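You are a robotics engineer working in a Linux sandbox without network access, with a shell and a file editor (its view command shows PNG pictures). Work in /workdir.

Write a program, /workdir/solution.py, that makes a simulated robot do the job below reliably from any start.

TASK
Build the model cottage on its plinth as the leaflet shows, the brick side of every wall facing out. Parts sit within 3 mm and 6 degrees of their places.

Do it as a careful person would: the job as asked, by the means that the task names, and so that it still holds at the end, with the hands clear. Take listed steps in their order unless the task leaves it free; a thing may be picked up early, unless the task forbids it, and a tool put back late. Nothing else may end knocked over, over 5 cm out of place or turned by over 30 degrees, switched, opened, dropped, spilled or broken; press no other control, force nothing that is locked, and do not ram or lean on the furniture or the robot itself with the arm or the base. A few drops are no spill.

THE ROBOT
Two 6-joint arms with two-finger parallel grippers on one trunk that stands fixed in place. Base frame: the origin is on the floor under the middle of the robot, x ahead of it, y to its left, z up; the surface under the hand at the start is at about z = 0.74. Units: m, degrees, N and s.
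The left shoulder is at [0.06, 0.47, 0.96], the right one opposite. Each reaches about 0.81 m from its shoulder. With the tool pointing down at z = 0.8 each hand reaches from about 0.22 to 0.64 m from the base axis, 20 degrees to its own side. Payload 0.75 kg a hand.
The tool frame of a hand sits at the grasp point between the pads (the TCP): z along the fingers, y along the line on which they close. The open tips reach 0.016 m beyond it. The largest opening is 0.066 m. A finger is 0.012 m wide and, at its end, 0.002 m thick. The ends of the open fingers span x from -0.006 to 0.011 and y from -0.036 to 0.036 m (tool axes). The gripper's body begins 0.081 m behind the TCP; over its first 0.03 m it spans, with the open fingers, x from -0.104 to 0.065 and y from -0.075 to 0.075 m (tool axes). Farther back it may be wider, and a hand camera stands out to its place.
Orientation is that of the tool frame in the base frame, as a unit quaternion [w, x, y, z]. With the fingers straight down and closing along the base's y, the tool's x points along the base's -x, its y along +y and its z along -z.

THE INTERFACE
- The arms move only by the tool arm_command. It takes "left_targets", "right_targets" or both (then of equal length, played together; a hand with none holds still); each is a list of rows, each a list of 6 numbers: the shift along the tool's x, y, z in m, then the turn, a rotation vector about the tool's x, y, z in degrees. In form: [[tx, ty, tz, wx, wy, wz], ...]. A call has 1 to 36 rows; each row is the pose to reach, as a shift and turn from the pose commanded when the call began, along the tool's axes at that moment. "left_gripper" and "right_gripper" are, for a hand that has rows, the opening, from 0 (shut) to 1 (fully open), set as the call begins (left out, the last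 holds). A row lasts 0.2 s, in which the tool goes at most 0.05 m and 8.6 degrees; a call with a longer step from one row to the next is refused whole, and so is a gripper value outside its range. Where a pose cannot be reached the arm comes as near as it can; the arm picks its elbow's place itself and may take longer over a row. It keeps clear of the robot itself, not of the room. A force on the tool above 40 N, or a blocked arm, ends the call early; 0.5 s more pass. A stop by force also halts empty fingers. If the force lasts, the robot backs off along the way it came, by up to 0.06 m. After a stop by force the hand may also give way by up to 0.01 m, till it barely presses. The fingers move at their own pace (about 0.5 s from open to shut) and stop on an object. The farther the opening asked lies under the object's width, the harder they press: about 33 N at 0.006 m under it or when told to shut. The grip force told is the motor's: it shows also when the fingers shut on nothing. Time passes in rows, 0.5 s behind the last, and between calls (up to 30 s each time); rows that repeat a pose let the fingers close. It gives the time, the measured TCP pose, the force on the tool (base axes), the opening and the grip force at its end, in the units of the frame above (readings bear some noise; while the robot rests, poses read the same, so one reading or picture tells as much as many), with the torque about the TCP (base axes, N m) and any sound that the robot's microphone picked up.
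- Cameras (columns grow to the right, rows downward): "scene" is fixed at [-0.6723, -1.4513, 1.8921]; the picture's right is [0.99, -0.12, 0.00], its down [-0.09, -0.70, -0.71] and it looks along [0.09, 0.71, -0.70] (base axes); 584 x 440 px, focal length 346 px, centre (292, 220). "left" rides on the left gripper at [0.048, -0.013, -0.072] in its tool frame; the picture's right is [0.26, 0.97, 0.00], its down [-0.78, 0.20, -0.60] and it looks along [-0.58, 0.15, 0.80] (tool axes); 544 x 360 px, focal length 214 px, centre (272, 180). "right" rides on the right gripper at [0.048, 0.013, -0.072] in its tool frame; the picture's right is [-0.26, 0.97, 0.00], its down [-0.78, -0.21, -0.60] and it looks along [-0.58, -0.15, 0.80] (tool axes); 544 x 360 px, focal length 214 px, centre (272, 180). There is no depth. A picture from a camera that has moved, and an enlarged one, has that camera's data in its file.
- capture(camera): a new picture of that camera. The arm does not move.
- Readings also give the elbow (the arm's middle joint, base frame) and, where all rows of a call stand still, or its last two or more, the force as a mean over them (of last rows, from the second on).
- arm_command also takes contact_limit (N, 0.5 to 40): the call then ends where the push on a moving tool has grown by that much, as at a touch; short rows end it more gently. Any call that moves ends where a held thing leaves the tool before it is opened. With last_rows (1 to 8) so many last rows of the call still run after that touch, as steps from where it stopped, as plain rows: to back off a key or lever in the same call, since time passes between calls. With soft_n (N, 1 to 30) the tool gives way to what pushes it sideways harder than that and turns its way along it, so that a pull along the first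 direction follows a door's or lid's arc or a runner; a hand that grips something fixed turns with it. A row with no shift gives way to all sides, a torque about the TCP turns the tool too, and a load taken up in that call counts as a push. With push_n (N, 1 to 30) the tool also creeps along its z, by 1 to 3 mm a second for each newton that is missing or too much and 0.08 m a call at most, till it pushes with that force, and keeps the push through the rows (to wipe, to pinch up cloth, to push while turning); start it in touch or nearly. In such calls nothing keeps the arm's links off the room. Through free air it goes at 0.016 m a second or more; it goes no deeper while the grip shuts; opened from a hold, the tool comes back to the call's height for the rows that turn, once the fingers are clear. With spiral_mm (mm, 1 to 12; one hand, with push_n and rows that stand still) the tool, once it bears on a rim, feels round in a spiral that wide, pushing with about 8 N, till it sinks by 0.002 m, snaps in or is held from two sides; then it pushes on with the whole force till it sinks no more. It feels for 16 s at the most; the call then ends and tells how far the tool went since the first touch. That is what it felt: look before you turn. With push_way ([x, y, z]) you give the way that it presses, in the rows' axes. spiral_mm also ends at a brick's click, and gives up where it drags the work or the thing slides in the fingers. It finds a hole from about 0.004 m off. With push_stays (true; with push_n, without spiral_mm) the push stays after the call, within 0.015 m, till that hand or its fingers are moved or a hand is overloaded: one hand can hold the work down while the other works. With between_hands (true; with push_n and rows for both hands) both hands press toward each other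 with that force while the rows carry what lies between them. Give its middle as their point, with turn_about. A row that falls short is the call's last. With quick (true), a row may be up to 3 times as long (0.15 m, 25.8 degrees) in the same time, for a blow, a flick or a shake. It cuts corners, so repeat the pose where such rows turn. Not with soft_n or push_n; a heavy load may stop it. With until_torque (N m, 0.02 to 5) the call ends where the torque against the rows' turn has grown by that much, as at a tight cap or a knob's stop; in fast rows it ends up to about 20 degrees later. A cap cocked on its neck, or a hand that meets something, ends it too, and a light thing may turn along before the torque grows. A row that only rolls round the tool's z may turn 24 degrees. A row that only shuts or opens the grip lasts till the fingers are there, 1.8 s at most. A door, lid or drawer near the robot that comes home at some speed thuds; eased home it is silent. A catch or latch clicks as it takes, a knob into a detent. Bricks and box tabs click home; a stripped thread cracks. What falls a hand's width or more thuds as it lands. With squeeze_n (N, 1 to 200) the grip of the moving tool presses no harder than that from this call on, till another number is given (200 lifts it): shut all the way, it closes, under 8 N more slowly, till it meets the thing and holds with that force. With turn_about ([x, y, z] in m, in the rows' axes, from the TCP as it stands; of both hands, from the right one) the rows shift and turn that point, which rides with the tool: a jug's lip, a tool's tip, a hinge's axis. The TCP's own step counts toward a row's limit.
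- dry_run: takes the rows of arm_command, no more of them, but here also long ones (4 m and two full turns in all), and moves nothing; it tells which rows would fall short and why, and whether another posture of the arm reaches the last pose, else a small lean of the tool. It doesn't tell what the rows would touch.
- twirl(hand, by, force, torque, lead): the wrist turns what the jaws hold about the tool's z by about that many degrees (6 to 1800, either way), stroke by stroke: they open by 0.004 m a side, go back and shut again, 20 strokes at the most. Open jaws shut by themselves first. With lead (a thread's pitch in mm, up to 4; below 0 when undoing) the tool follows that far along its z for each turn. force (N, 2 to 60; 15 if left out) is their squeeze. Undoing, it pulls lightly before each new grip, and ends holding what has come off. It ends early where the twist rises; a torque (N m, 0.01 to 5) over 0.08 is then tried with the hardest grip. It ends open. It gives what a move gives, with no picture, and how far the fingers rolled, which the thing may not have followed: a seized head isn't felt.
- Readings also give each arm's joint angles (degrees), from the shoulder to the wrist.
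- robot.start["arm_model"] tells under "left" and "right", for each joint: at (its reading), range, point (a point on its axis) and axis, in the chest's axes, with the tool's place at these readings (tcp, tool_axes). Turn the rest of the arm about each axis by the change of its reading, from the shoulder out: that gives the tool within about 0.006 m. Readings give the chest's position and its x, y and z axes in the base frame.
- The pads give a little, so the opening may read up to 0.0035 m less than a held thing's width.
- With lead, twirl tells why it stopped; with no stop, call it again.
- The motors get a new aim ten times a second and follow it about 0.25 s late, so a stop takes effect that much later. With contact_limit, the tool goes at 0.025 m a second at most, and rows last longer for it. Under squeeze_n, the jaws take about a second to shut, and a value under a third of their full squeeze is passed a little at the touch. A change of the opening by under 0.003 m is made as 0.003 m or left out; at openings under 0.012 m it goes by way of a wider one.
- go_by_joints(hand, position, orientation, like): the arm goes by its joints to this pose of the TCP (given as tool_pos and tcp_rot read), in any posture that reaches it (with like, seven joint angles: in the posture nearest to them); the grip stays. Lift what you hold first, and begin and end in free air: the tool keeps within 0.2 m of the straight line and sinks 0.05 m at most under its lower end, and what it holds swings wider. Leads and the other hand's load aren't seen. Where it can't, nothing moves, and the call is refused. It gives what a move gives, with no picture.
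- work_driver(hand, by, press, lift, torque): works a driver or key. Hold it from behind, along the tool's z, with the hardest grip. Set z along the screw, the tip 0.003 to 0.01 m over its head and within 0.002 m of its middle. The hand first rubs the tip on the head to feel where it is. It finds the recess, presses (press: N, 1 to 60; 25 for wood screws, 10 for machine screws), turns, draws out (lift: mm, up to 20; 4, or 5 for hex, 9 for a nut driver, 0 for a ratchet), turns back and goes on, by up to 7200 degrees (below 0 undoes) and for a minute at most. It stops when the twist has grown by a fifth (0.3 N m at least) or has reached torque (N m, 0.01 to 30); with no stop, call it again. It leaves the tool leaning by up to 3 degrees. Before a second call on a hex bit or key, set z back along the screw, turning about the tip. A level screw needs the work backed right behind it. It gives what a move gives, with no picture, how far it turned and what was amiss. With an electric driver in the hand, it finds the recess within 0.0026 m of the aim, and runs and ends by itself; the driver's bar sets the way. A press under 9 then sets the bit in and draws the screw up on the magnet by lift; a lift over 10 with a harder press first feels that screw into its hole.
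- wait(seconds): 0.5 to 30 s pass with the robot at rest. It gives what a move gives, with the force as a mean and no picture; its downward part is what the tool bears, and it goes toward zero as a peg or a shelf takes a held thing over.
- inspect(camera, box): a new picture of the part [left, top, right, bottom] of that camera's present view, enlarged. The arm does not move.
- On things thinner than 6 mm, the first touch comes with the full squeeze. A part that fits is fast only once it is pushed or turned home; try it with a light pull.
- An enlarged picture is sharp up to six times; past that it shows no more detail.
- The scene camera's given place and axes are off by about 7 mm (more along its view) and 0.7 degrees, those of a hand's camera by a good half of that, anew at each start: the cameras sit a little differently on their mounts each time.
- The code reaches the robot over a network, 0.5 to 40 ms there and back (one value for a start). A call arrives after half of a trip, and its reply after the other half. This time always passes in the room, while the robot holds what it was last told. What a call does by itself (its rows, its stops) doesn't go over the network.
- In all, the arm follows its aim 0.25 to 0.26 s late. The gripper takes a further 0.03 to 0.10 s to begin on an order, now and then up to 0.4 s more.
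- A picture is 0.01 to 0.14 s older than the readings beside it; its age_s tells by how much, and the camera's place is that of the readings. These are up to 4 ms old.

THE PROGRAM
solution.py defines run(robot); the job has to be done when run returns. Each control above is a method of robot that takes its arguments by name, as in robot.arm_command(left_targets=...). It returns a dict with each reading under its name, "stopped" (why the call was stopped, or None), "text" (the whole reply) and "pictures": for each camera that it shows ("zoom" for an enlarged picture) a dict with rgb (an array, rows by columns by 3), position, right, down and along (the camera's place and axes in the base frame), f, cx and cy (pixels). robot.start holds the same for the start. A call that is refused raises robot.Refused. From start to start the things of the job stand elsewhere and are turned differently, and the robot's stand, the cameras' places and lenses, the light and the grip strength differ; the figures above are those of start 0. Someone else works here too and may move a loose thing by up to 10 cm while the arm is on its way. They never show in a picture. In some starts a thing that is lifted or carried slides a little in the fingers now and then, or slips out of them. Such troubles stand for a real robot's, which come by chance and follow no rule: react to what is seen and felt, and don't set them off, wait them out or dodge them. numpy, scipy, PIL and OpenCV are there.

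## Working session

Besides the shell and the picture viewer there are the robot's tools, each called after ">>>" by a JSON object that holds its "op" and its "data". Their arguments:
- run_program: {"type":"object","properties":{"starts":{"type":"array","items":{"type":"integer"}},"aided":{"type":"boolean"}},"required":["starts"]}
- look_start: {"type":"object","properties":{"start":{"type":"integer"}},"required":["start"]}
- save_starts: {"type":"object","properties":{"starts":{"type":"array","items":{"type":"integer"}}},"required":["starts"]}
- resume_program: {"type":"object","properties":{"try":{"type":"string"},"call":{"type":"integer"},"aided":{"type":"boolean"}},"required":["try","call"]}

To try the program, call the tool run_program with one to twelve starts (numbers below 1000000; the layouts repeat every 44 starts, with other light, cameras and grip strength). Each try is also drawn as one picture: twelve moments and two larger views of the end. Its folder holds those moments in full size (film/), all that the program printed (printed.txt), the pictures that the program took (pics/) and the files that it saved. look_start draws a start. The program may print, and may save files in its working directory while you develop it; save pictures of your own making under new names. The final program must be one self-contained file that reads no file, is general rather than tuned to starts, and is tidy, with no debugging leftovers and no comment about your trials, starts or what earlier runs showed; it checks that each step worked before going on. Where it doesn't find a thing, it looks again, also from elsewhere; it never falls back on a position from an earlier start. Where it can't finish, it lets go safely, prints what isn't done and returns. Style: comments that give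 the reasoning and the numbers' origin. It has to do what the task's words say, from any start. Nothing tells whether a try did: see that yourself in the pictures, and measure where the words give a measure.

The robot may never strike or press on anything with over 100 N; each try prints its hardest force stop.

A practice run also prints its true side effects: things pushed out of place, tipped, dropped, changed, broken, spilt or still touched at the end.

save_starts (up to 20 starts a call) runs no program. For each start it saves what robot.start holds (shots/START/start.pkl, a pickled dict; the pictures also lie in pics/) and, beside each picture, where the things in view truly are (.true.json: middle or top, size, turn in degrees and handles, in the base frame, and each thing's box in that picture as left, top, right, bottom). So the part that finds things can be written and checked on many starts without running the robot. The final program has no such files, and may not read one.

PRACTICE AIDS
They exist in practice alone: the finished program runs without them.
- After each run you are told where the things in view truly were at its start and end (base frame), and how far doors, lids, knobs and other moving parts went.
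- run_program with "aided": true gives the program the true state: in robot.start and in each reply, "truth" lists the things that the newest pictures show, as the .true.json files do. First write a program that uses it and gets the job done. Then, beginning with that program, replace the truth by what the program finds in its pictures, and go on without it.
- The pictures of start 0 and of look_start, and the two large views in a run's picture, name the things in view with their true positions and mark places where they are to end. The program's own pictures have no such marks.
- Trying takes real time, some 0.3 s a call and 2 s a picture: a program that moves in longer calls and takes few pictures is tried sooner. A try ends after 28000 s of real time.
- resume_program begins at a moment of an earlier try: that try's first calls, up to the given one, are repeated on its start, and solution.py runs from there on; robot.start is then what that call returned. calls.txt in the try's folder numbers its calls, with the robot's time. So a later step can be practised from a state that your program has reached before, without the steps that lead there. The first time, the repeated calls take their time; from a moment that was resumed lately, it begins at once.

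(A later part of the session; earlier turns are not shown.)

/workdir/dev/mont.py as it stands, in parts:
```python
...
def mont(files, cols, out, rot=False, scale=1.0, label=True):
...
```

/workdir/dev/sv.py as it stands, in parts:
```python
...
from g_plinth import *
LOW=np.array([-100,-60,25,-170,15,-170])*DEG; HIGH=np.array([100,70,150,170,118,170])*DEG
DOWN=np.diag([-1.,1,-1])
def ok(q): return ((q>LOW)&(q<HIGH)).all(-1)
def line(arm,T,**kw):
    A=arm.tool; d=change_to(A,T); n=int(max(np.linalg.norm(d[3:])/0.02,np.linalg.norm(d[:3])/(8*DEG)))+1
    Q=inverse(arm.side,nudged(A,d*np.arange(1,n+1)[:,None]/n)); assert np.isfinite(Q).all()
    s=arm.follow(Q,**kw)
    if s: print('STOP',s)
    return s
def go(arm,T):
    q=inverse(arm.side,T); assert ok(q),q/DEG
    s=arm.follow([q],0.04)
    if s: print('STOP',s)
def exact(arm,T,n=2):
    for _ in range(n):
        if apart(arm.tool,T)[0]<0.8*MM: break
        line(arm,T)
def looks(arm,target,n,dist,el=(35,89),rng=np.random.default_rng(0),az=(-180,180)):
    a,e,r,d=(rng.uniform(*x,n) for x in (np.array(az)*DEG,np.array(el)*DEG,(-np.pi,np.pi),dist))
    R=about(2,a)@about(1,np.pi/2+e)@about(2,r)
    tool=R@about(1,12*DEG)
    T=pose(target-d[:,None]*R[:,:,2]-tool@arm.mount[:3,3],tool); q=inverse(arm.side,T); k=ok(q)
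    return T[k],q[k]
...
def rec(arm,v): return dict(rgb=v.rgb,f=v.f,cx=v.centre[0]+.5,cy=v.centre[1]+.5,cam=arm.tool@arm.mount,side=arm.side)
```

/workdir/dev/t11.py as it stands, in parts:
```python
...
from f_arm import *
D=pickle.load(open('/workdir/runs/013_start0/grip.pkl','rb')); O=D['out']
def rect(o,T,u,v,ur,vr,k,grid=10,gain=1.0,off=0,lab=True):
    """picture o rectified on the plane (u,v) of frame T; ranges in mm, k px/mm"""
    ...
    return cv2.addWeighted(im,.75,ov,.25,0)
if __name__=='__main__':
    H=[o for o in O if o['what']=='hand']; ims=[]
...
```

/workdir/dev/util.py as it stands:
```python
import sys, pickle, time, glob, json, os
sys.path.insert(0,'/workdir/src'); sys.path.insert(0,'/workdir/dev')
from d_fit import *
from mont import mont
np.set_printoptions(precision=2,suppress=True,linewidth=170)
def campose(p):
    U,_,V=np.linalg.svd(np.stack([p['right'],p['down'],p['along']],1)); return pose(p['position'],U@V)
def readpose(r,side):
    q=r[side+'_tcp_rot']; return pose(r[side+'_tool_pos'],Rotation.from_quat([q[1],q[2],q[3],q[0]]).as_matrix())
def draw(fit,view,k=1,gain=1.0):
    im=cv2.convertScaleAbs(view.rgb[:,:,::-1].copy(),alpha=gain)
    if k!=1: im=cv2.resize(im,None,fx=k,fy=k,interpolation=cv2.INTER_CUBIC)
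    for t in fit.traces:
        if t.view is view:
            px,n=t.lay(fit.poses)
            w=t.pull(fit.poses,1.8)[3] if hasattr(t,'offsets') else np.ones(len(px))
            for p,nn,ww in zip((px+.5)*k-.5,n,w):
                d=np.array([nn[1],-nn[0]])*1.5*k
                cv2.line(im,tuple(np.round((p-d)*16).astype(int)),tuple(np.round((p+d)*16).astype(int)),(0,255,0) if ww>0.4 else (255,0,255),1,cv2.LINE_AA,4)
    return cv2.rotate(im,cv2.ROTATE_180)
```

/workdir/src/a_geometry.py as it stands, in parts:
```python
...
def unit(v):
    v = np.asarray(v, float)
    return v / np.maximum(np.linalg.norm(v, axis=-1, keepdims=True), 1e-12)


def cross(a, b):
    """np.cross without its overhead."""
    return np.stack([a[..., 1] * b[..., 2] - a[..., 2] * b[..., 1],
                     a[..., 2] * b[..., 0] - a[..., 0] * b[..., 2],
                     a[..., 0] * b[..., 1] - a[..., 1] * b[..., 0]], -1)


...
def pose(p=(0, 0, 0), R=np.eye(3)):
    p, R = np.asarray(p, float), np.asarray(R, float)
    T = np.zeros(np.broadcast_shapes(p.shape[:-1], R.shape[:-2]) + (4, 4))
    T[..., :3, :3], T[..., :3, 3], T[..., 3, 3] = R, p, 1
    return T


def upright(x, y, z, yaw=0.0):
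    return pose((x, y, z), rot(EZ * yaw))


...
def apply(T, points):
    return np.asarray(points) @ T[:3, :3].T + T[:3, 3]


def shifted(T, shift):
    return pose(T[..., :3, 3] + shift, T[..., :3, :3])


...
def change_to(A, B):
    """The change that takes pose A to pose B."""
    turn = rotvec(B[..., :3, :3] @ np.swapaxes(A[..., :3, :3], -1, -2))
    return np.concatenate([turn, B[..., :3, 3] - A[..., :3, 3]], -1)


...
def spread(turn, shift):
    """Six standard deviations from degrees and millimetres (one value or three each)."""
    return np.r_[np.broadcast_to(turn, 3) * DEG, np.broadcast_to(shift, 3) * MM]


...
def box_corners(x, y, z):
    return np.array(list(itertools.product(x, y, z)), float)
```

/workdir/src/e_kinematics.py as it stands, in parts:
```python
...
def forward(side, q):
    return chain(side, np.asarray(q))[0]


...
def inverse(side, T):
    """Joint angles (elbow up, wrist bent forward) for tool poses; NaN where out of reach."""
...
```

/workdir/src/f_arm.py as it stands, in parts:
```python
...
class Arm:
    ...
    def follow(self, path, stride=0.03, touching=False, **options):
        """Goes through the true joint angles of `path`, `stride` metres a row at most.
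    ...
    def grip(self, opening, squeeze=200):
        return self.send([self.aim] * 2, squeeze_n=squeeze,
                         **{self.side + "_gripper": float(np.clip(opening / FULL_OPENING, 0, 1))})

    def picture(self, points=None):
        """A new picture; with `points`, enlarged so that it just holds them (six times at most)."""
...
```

View /tmp/m.png

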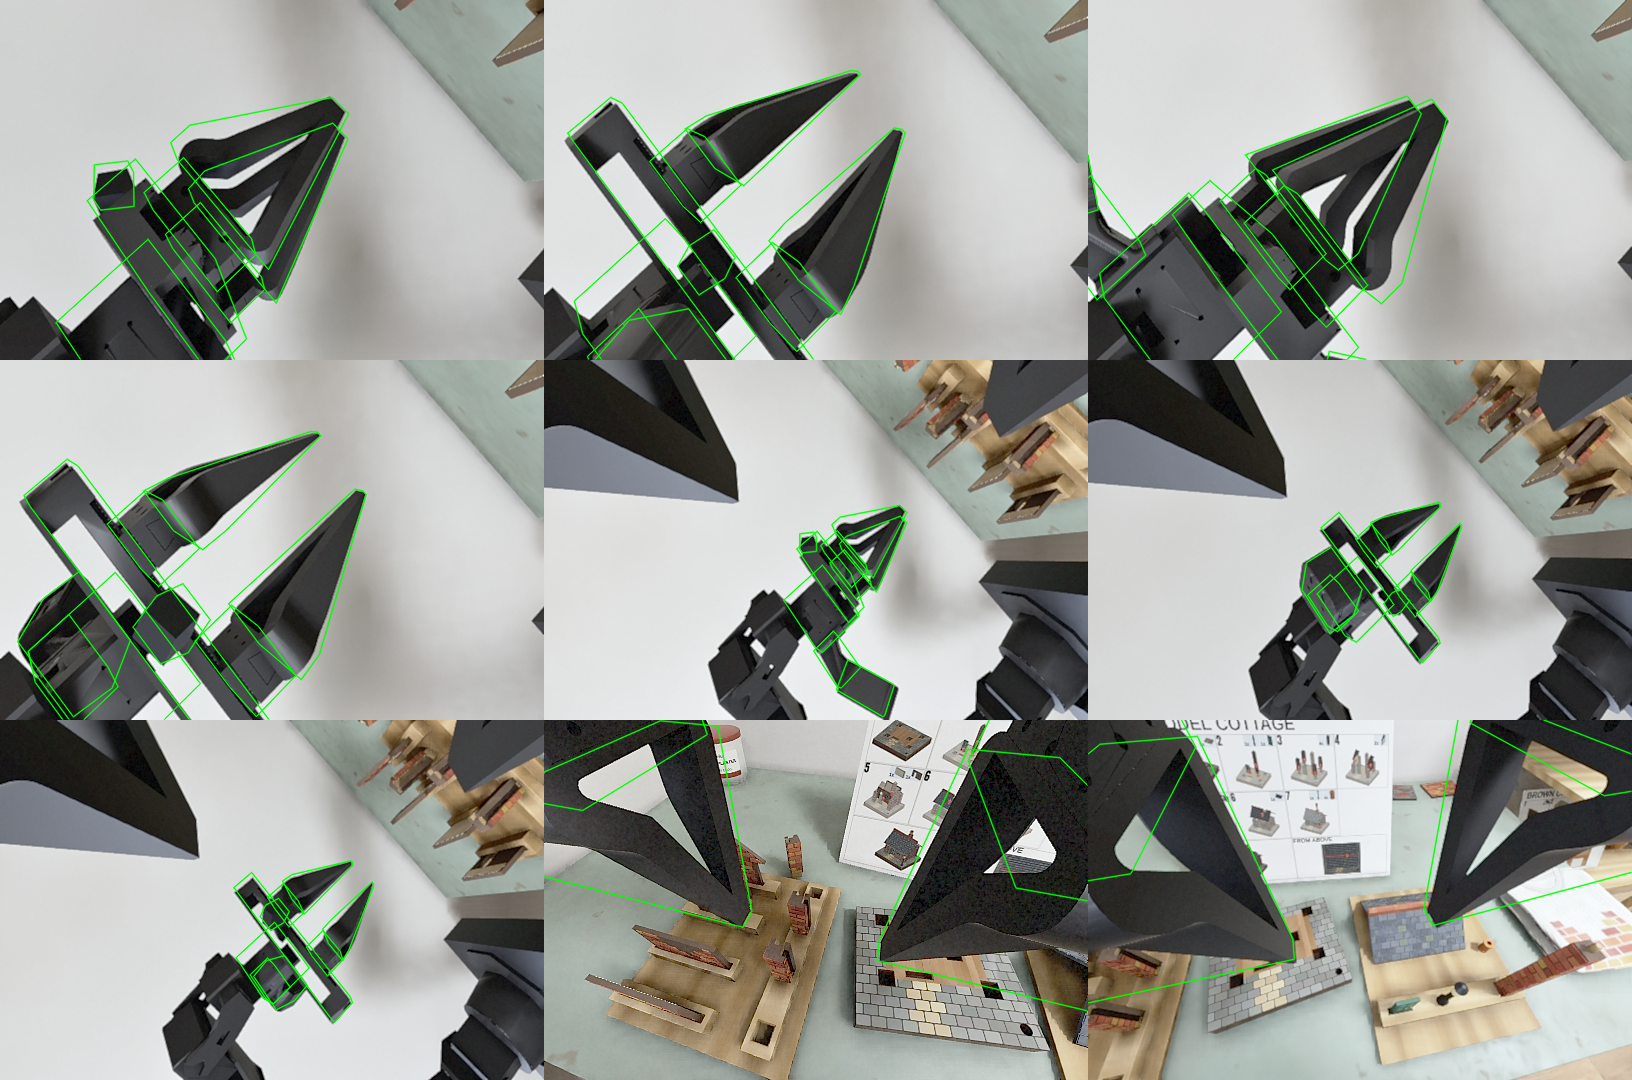

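```bash
cd /workdir; cat > solution.py <<'E'
import sys; sys.path.insert(0,'/workdir/dev')
from sv import *
def run(robot):
    D=pickle.load(open('/workdir/runs/013_start0/grip.pkl','rb'))
    arms={s:Arm(robot,s) for s in SIDES}
    for s,a in arms.items(): a.offsets,a.mount,_=D['cal'][s]
    for side,sg in (('left',1),('right',-1)): go(arms[side],pose([0.25,0.38*sg,1.08],DOWN))
    out=[]
    def side_view(W,target,dist,el,az):
        T,Q=looks(W,np.array(target),60000,(dist,dist+0.01),(el-2,el+2),az=(az-12,az+12))
        k=np.argmin(abs(Q[:,3])+abs(Q[:,5])*0.3+3*(T[:,2,0]>0)); W.follow([Q[k]],0.04)
    jobs=[('pier','left',[0.374,0.150,0.834],0,0.087,0.045),('doorway','left',[0.295,0.283,0.822],-90,0.072,0.025),('weathered','left',[0.36,0.283,0.822],-90,0.072,0.025),
          ('gable','left',[0.435,0.283,0.866],-90,0.121,0.025),('door','right',[0.316,-0.219,0.824],89,0.068,0.025),('stack','right',[0.312,-0.388,0.912],-1,0.178,0.05),
          ('lamp','right',[0.314,-0.284,0.842],-1,0.097,0.04),('pot','right',[0.385,-0.405,0.772],-1,0.024,0.04),('roof','right',[0.459,-0.286,0.825],89,0.072,0.035)]
    for name,side,p,yaw,h,op in jobs:
        A=arms[side]; W=arms['right' if side=='left' else 'left']; sg=1 if side=='left' else -1
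        G=pose(p,rot(EZ*yaw*DEG)@DOWN); up=pose([p[0],p[1],1.06],G[:3,:3])
        go(A,up); A.grip(op); line(A,shifted(G,[0,0,0.03])); exact(A,shifted(G,[0,0,0.03]))
        out.append(dict(rec(A,A.picture(apply(G,box_corners((-.05,.05),(-.04,.04),(0,.07))))),what=name,tag='pre',tool=A.tool))
        line(A,G,stride=0.015); exact(A,G); A.grip(0); w0=A.width; at=A.tool
        line(A,shifted(at,[0,0,0.04]),stride=0.01,touching=True); f=A.force; line(A,up)
        print(name,'width',w0,A.width,'err',change_to(G,at)/spread(1,1),f,A.force)
        out.append(dict(rec(A,A.picture(apply(A.tool,box_corners((-.05,.05),(-.03,.03),(-0.01,h))))),what=name,tag='own',tool=A.tool))
        r=0.1 if name=='roof' else 0.065 if name in('doorway','weathered','gable') else 0.02
        S=np.array([0.40,0.12*sg,1.05+h/2]); go(A,pose(S,G[:3,:3])); mid=S-[0,0,h/2]
        for el in (0,-22):
            side_view(W,mid,0.30 if name in('roof','stack') else 0.24,el,80*sg)
            for roll in ((0,45,90,180,270) if el==0 else (30,120,210)):
                c=[q for q in (inverse(side,pose(S,rot(EZ*(yaw+roll-10*sg)*DEG)@DOWN)),) if ok(q)]
                if not c: continue
                A.follow(c,0.04)
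                v=W.picture(apply(A.tool,box_corners((-r,r),(-r*.7,r*.7),(-0.015,h+0.005)))); out.append(dict(rec(W,v),what=name,tag=(el,roll),tool=A.tool,width=A.width))
        go(W,pose([0.25,-0.38*sg,1.08],DOWN))
        go(A,up); line(A,shifted(at,[0,0,0.027])); exact(A,shifted(at,[0,0,0.027]),3); line(A,at,stride=0.008,touching=True)
        print('  back',change_to(at,A.tool)/spread(1,1),A.force,A.width)
        A.grip(op); line(A,up); go(A,pose([0.25,0.38*sg,1.08],DOWN))
        pickle.dump(out,open('parts.pkl','wb'))
E
```

```text
(no output)
```

>>> {"op": "run_program", "data": {"starts": [0]}}

```text
start 0: the program crashed; ended at 262 s after 140 calls; force stops 0; side effects: cot gable0 is still touched; picture: runs/014_start0/film.png
truly, at the start (base frame, m): cottage plinth middle [0.441, -0.041, 0.753], turned -81.0 degrees; corner pier middle [0.471, 0.263, 0.791], turned -162.0 degrees; corner pier middle [0.374, 0.15, 0.794], turned -90.0 degrees; corner pier middle [0.446, 0.15, 0.794], turned -90.0 degrees; corner pier middle [0.573, 0.206, 0.783], turned 35.0 degrees; doorway wall middle [0.295, 0.283, 0.786], turned -90.0 degrees; weathered wall middle [0.36, 0.283, 0.786], turned -90.0 degrees; gable wall middle [0.435, 0.283, 0.81], turned -90.0 degrees; gable wall middle [0.51, 0.283, 0.81], turned -90.0 degrees; model door middle [0.316, -0.219, 0.79], turned -91.0 degrees; chimney stack middle [0.312, -0.388, 0.839], turned -91.0 degrees; model lamp post middle [0.314, -0.284, 0.799], turned -91.0 degrees; slate roof middle [0.459, -0.286, 0.784], turned -91.0 degrees; chimney pot middle [0.385, -0.405, 0.76], turned -91.0 degrees; wall parts board middle [0.41, 0.235, 0.755], turned -90.0 degrees; roof parts board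 middle [0.399, -0.305, 0.753], turned -91.0 degrees
truly, at the end (base frame, m): cottage plinth middle [0.441, -0.041, 0.753], turned -81.0 degrees; corner pier middle [0.471, 0.263, 0.791], turned -162.0 degrees; corner pier middle [0.374, 0.151, 0.794], turned -90.0 degrees; corner pier middle [0.446, 0.15, 0.794], turned -90.0 degrees; corner pier middle [0.573, 0.206, 0.783], turned 35.0 degrees; doorway wall middle [0.296, 0.283, 0.786], turned -90.0 degrees; weathered wall middle [0.361, 0.282, 0.786], turned -90.0 degrees; gable wall middle [0.436, 0.282, 1.003], turned -89.0 degrees; gable wall middle [0.51, 0.283, 0.81], turned -90.0 degrees; model door middle [0.316, -0.219, 0.79], turned -91.0 degrees; chimney stack middle [0.312, -0.388, 0.839], turned -91.0 degrees; model lamp post middle [0.314, -0.284, 0.799], turned -91.0 degrees; slate roof middle [0.459, -0.286, 0.784], turned -91.0 degrees; wall parts board middle [0.41, 0.235, 0.755], turned -90.0 degrees; roof parts board middle [0.399, -0.305, 0.753], turned -91.0 degrees; folded t-shirt middle [0.42, -0.613, 0.771], turned -89.0 degrees
pier width 0.0232 0.0232 err [ 0.02  0.01  0.14 -0.44  0.47 -1.51] [ 0.4  0.3 -3.9] [-4.8  4.3 -3.4]
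  back [-0.05  0.03  0.02  0.21  0.41  0.  ] [-1.1  0.6  1.2] 0.0232
doorway width 0.0052 0.0052 err [-0.01  0.15  0.04 -0.01 -0.16 -0.49] [-0.2  0.2 -3.3] [ 1.1  0.2 -2.6]
  back [ 0.23  0.2  -0.26 -0.56  0.14  0.3 ] [-0.9 -0.8  3.6] 0.0052
weathered width 0.0049 0.0049 err [-0.09 -0.09 -0.44  0.1  -1.    0.24] [ 0.  -0.1 -4.5] [ 0.6 -0.3 -2. ]
  back [-0.13  0.09 -0.06 -0.65 -0.32  0.19] [ 1.4 -0.9  1.6] 0.0049
gable width 0.0049 0.0049 err [ 0.25 -0.15 -0.05  0.2   0.61  0.18] [-0.3 -0.7 -4.2] [-5.1  1.6 -3. ]
Traceback (most recent call last):
  File "solution.py", line 25, in run
    S=np.array([0.40,0.12*sg,1.05+h/2]); go(A,pose(S,G[:3,:3])); mid=S-[0,0,h/2]
                                         ~~^^^^^^^^^^^^^^^^^^^^
  File "/workdir/dev/sv.py", line 14, in go
    q=inverse(arm.side,T); assert ok(q),q/DEG
                                  ~~^^^
AssertionError: [-45.83  35.66  26.26   0.   118.08  44.17]
```

```bash
cd /workdir; sed -i 's/S=np.array(\[0.40,0.12\*sg,1.05+h\/2\])/S=np.array([0.36,0.14*sg,max(1.0,0.95+h*0.7)])/; s/in jobs:/in jobs[3:]:/' solution.py; sed -i 's/150,170,118,170/150,170,123,170/' dev/sv.py
```

```text
(no output)
```

>>> {"op": "run_program", "data": {"starts": [0]}}

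```text
start 0: the program ran to its end; ended at 451 s after 242 calls; force stops 0; side effects: none; picture: runs/015_start0/film.png
truly, at the start (base frame, m): cottage plinth middle [0.441, -0.041, 0.753], turned -81.0 degrees; corner pier middle [0.471, 0.263, 0.791], turned -162.0 degrees; corner pier middle [0.374, 0.15, 0.794], turned -90.0 degrees; corner pier middle [0.446, 0.15, 0.794], turned -90.0 degrees; corner pier middle [0.573, 0.206, 0.783], turned 35.0 degrees; doorway wall middle [0.295, 0.283, 0.786], turned -90.0 degrees; weathered wall middle [0.36, 0.283, 0.786], turned -90.0 degrees; gable wall middle [0.435, 0.283, 0.81], turned -90.0 degrees; gable wall middle [0.51, 0.283, 0.81], turned -90.0 degrees; model door middle [0.316, -0.219, 0.79], turned -91.0 degrees; chimney stack middle [0.312, -0.388, 0.839], turned -91.0 degrees; model lamp post middle [0.314, -0.284, 0.799], turned -91.0 degrees; slate roof middle [0.459, -0.286, 0.784], turned -91.0 degrees; chimney pot middle [0.385, -0.405, 0.76], turned -91.0 degrees; wall parts board middle [0.41, 0.235, 0.755], turned -90.0 degrees; roof parts board middle [0.399, -0.305, 0.753], turned -91.0 degrees
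truly, at the end (base frame, m): cottage plinth middle [0.441, -0.041, 0.753], turned -81.0 degrees; corner pier middle [0.475, 0.275, 0.792], turned -166.0 degrees; corner pier middle [0.355, 0.158, 0.797], turned -89.0 degrees; corner pier middle [0.407, 0.158, 0.792], turned -89.0 degrees; corner pier middle [0.573, 0.206, 0.783], turned 35.0 degrees; doorway wall middle [0.285, 0.29, 0.786], turned -89.0 degrees; weathered wall middle [0.35, 0.29, 0.786], turned -89.0 degrees; gable wall middle [0.425, 0.292, 0.81], turned -89.0 degrees; gable wall middle [0.503, 0.292, 0.81], turned -89.0 degrees; model door middle [0.324, -0.218, 0.789], turned -91.0 degrees; chimney stack middle [0.312, -0.388, 0.839], turned -91.0 degrees; model lamp post middle [0.315, -0.283, 0.799], turned -91.0 degrees; slate roof middle [0.462, -0.288, 0.784], turned -92.0 degrees; chimney pot middle [0.385, -0.405, 0.76], turned -91.0 degrees; roof parts board middle [0.399, -0.305, 0.753], turned -91.0 degrees; wall parts board middle [0.401, 0.243, 0.755], turned -89.0 degrees
gable width 0.0049 0.0049 err [ 0.32  0.09 -0.2   1.64  0.61 -0.02] [ 0.5 -0.4 -3.5] [-4.5  2.6 -3.3]
  back [-0.14  0.31 -0.12 -0.47 -0.62  0.58] [-1.5 -1.   2.7] 0.0049
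door width 0.0038 0.0038 err [-0.03  0.51 -0.14 -0.88  0.35 -0.25] [-0.8 -0.2 -2.7] [-0.3  1.4 -3.3]
  back [ 0.4  -0.64 -0.14  2.47  0.71  9.25] [-2.6 -4.7 25.5] 0.0041
stack width 0.0209 0.0209 err [-0.04  0.04 -0.12  0.49 -0.23 -0.93] [ 0.3  0.2 -4.4] [-0.1  0.6 -3.1]
  back [0.1  0.02 0.06 0.55 0.63 0.84] [-0.7 -1.8 12.6] 0.0209
lamp width 0.0133 0.013 err [ 0.42  0.37 -0.02 -0.27  0.17 -0.57] [ 0.2 -0.2 -3.7] [ 0.8  0.  -3.2]
  back [ 0.09 -0.16  0.12 -0.07 -0.1  -0.07] [0.8 0.2 6. ] 0.013
pot width 0.0165 0.0165 err [-0.08  0.26 -0.06 -1.98  0.01 -0.96] [-0.8 -0.3 -3.4] [-0.4  0.4 -3.2]
  back [-0.07 -0.14 -0.17  0.45 -0.34  1.35] [2.2 0.9 1.7] 0.0165
roof width 0.009 0.009 err [-0.05  0.1  -0.45 -1.02 -0.51 -1.82] [-0.8  0.2 -4.2] [-6.3 -1.8 -3.9]
  back [-0.   -0.15 -0.28  0.86 -0.06  0.11] [1.7 0.4 1.5] 0.009
```

```bash
cd /workdir; cat > dev/t13.py <<'E'
from t11 import *
P=pickle.load(open('/workdir/runs/014_start0/parts.pkl','rb'))+pickle.load(open('/workdir/runs/015_start0/parts.pkl','rb'))
def get(name): return [o for o in P if o['what']==name]
def facing(o,ur,vr,k,gain=.7,grid=10):
    """rectified on the plane through the tool's z that faces the camera"""
    e=apply(inv(o['tool']),o['cam'][:3,3]); u=unit(np.cross(-e*[1,1,0],-EZ))
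    im=rect(o,o['tool'],u,-EZ,ur,vr,k,gain=gain,grid=grid); cv2.putText(im,'%s %d'%(o['tag'],np.degrees(np.arctan2(e[1],e[0]))),(20,im.shape[0]-5),0,.4,(255,0,0),1); return im
if __name__=='__main__':
    mont([facing(o,(-20,20),(-95,10),5) for o in get('pier') if isinstance(o['tag'],tuple)],8,'/tmp/m.png')
    mont([facing(o,(-70,70),(-80,10),3.8) for n in ('doorway','weathered') for o in get(n) if isinstance(o['tag'],tuple) and o['tag'] in((0,0),(0,90),(0,180),(0,270),(-22,120))],3,'/tmp/m2.png')
E
OMP_NUM_THREADS=1 python3 dev/t13.py
```

```text
(no output)
```

View /tmp/m.png

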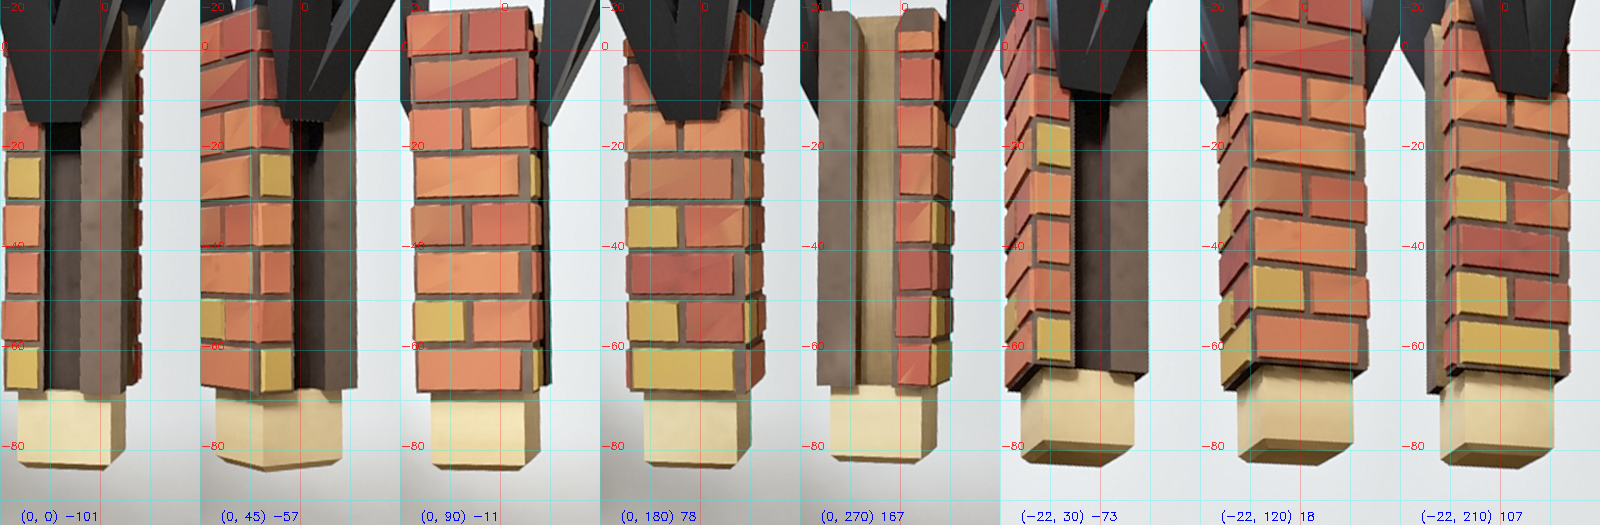

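View /tmp/m2.png

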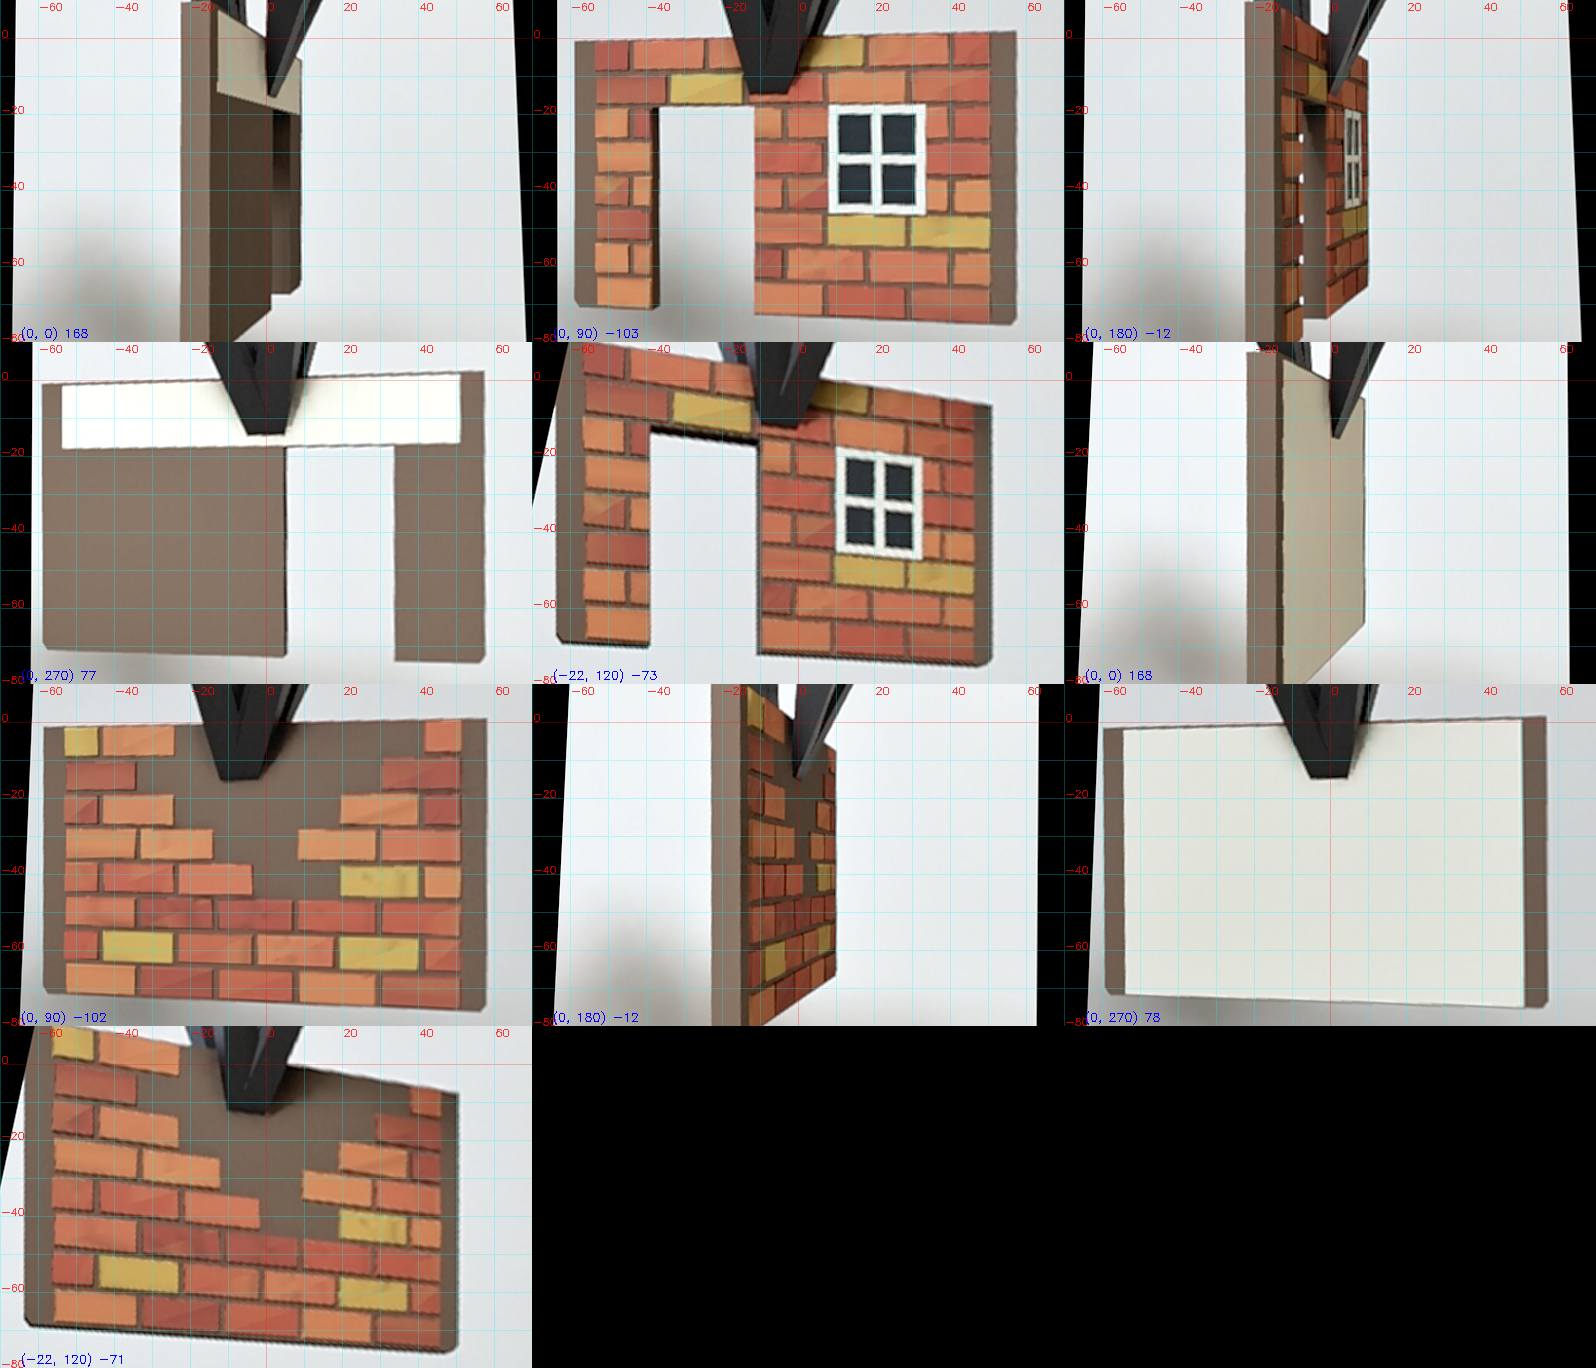

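```bash
cd /workdir; cat > dev/t14.py <<'E'
from t13 import *
S=lambda n,tags:[o for o in get(n) if isinstance(o['tag'],tuple) and (tags is None or o['tag'] in tags)]
a=[facing(o,(-65,65),(-120,10),3.2) for o in S('gable',((0,90),(0,270),(0,180),(0,0)))][-4:]
b=[facing(o,(-25,25),(-80,10),4.6) for o in S('door',((0,0),(0,90),(0,270),(-22,120)))]+[facing(o,(-16,16),(-100,15),3.6) for o in S('lamp',((0,0),(0,90),(-22,120)))]
c=[facing(o,(-18,18),(-32,10),9.8,grid=5) for o in S('pot',((0,0),(0,90),(-22,120)))]
rows=[np.hstack([cv2.copyMakeBorder(i,0,420-i.shape[0],0,0,0) for i in r]) for r in (a,b,c)]
mont(rows,1,'/tmp/m.png')
a=[facing(o,(-20,20),(-170,25),4) for o in S('stack',((0,0),(0,90),(0,180),(-22,120)))]
b=[facing(o,(-100,100),(-90,10),2.6) for o in S('roof',((0,0),(0,90),(0,180),(-22,30),(-22,120),(-22,210)))]
mont(b,2,'/tmp/m2.png'); B=cv2.imread('/tmp/m2.png'); A=np.hstack(a)
cv2.imwrite('/tmp/m2.png',np.hstack([A,cv2.copyMakeBorder(B,0,A.shape[0]-B.shape[0],0,0,0)]))
E
OMP_NUM_THREADS=1 python3 dev/t14.py
```

```text
(no output)
```

View /tmp/m.png

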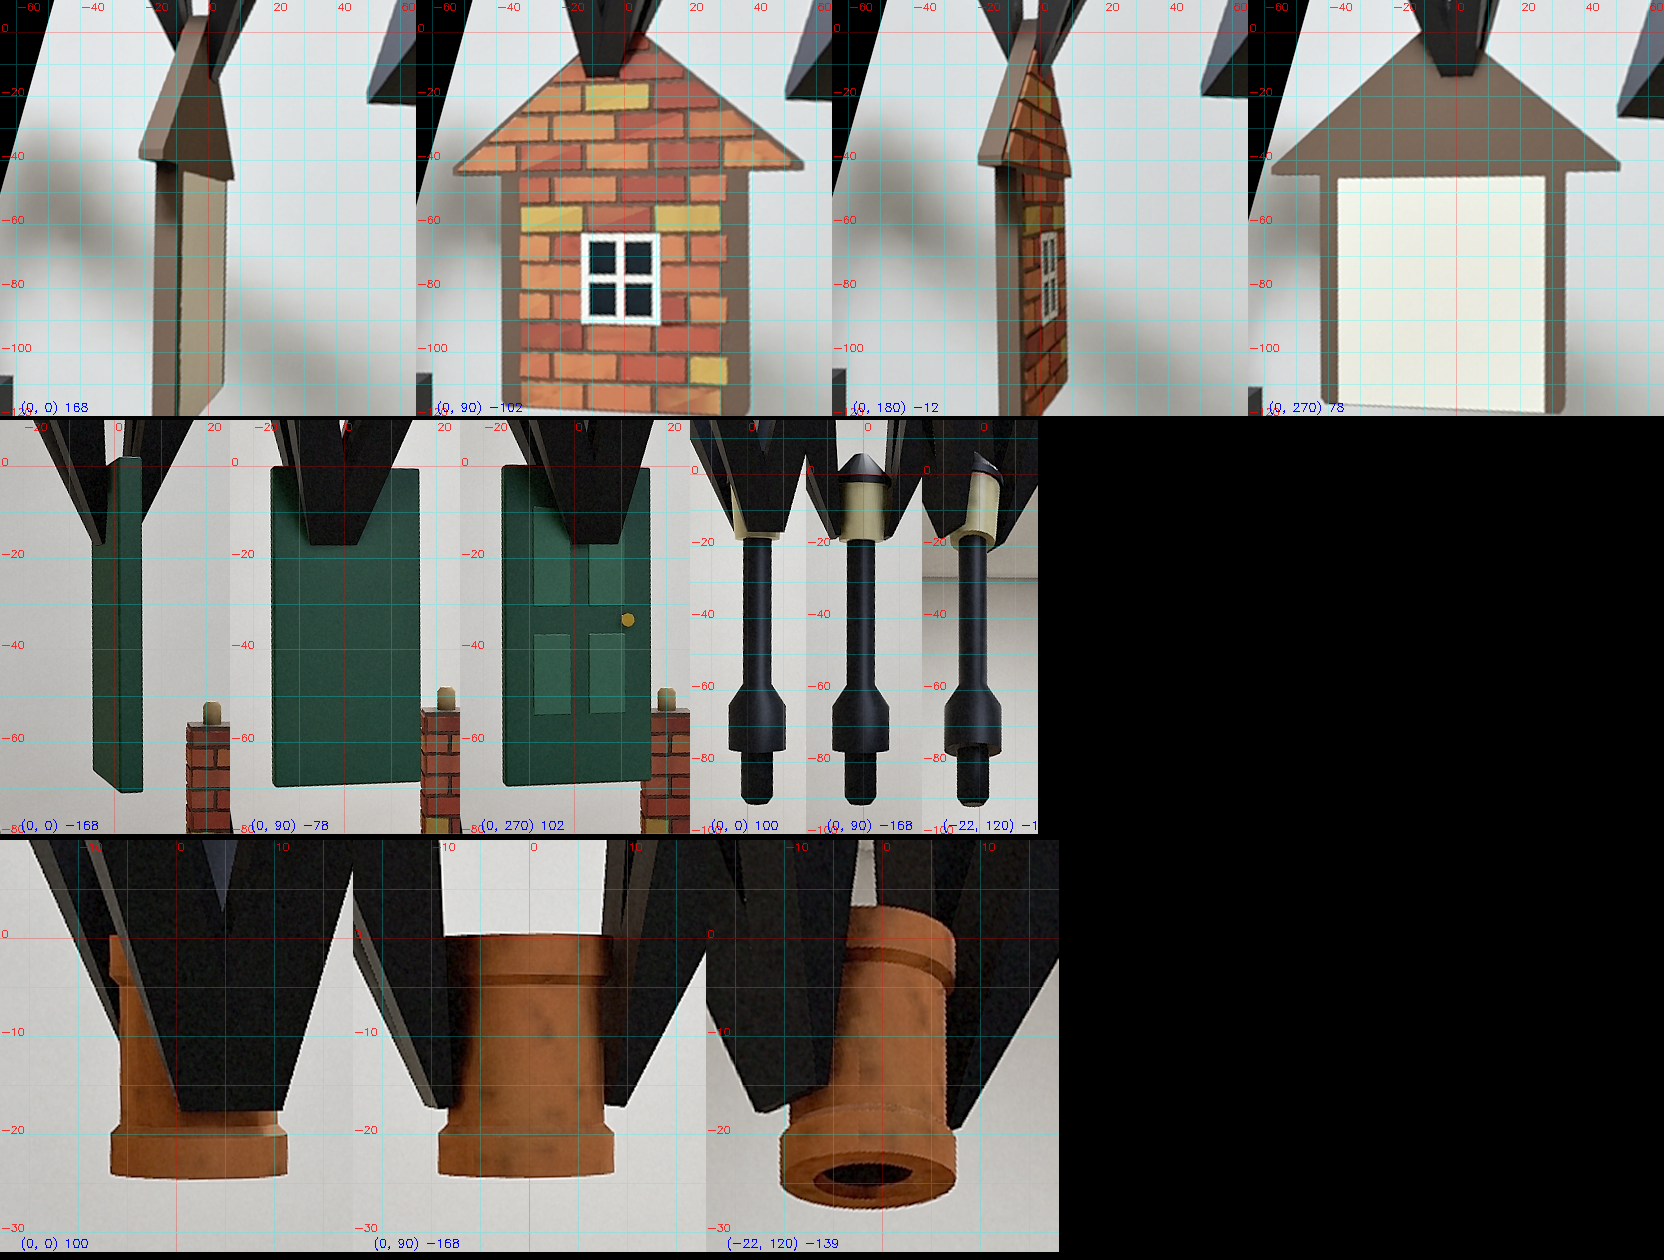

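View /tmp/m2.png

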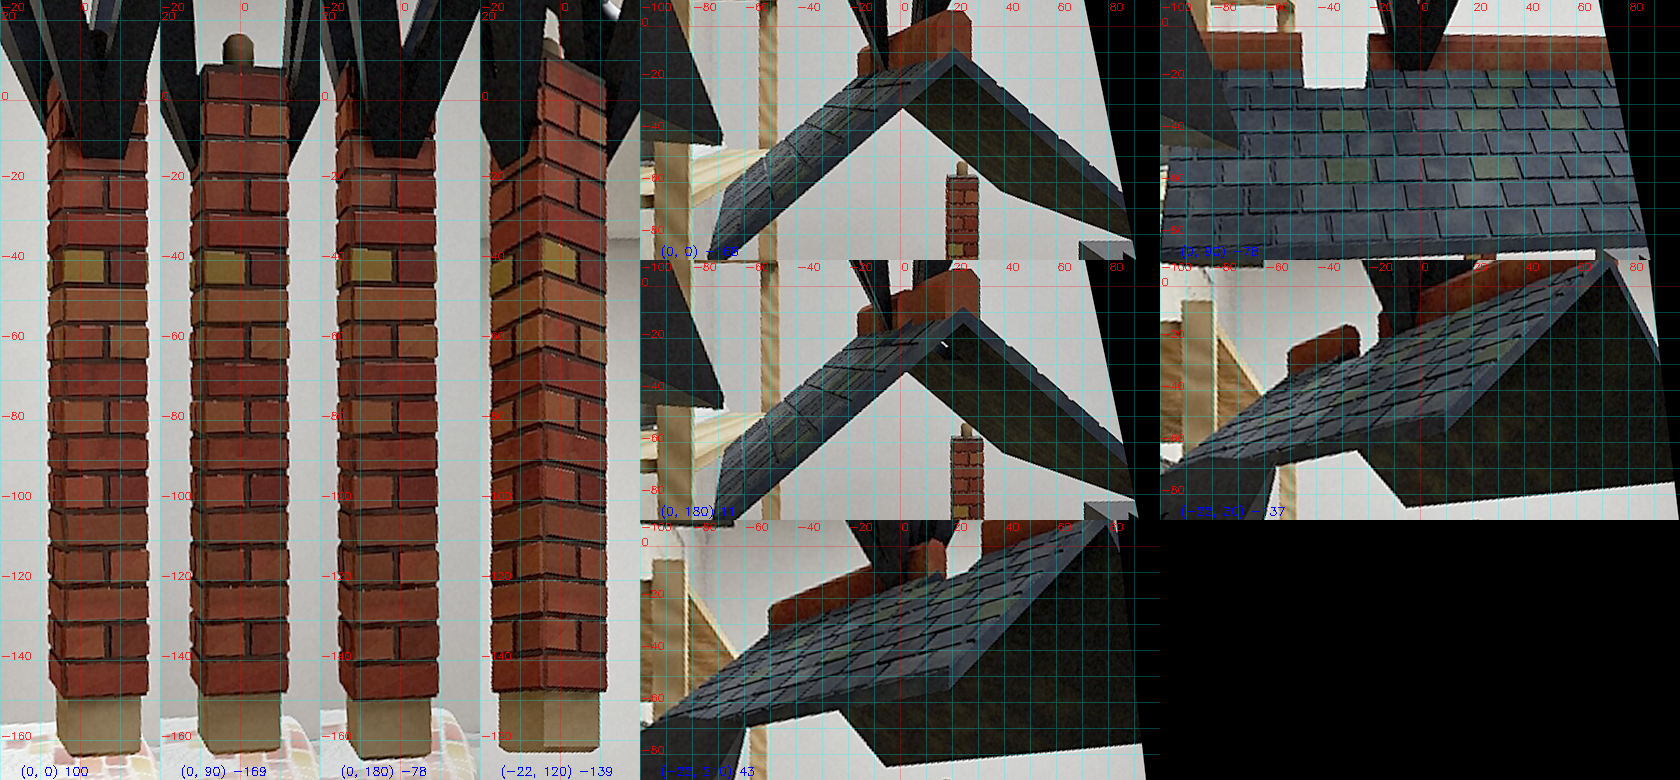

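```bash
cd /workdir; cat > dev/t15.py <<'E'
from t13 import *
from PIL import Image
def load(run,name,side):
    j=json.load(open(f'/workdir/runs/{run}/pics/{name}.json')); rgb=np.array(Image.open(f'/workdir/runs/{run}/pics/{name}.png').convert('RGB'))
    off,m,told=D['cal'][side]; q=inverse(side,campose(j)@inv(told))
    return dict(rgb=rgb,f=j['f'],cx=j['cx'],cy=j['cy'],cam=forward(side,q+off)@m,side=side,tool=forward(side,q+off))
if __name__=='__main__':
    print(json.load(open('/workdir/runs/009_start0/pics/003_left.json')))
    W=upright(0.41,0.235,0.74,-90*DEG); R=upright(0.399,-0.305,0.74,-91*DEG)
    ims=[rect(load('009_start0','003_left','left'),W,EX,EY,(-140,140),(-160,160),2.4,off=(0,0,z)) for z in (8,20,26)]
    ims+=[rect(load('009_start0','014_left','left'),W,EX,EY,(-140,140),(-160,160),2.4,off=(0,0,z)) for z in (30,)]
    ims+=[rect(load('008_start0','016_right','right'),R,EX,EY,(-140,140),(-160,160),2.4,off=(0,0,z)) for z in (8,26)]
    mont(ims,3,'/tmp/m.png',scale=.85)
E
OMP_NUM_THREADS=1 python3 dev/t15.py
```

```text
{'position': [0.3901, 0.1504, 1.0534], 'right': [-0.2566, 0.9658, 0.0355], 'down': [0.857, 0.2104, 0.4705], 'along': [0.447, 0.1511, -0.8817], 'f': 213.8, 'cx': 272.0, 'cy': 180.0, 'age_s': 0.044}
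```

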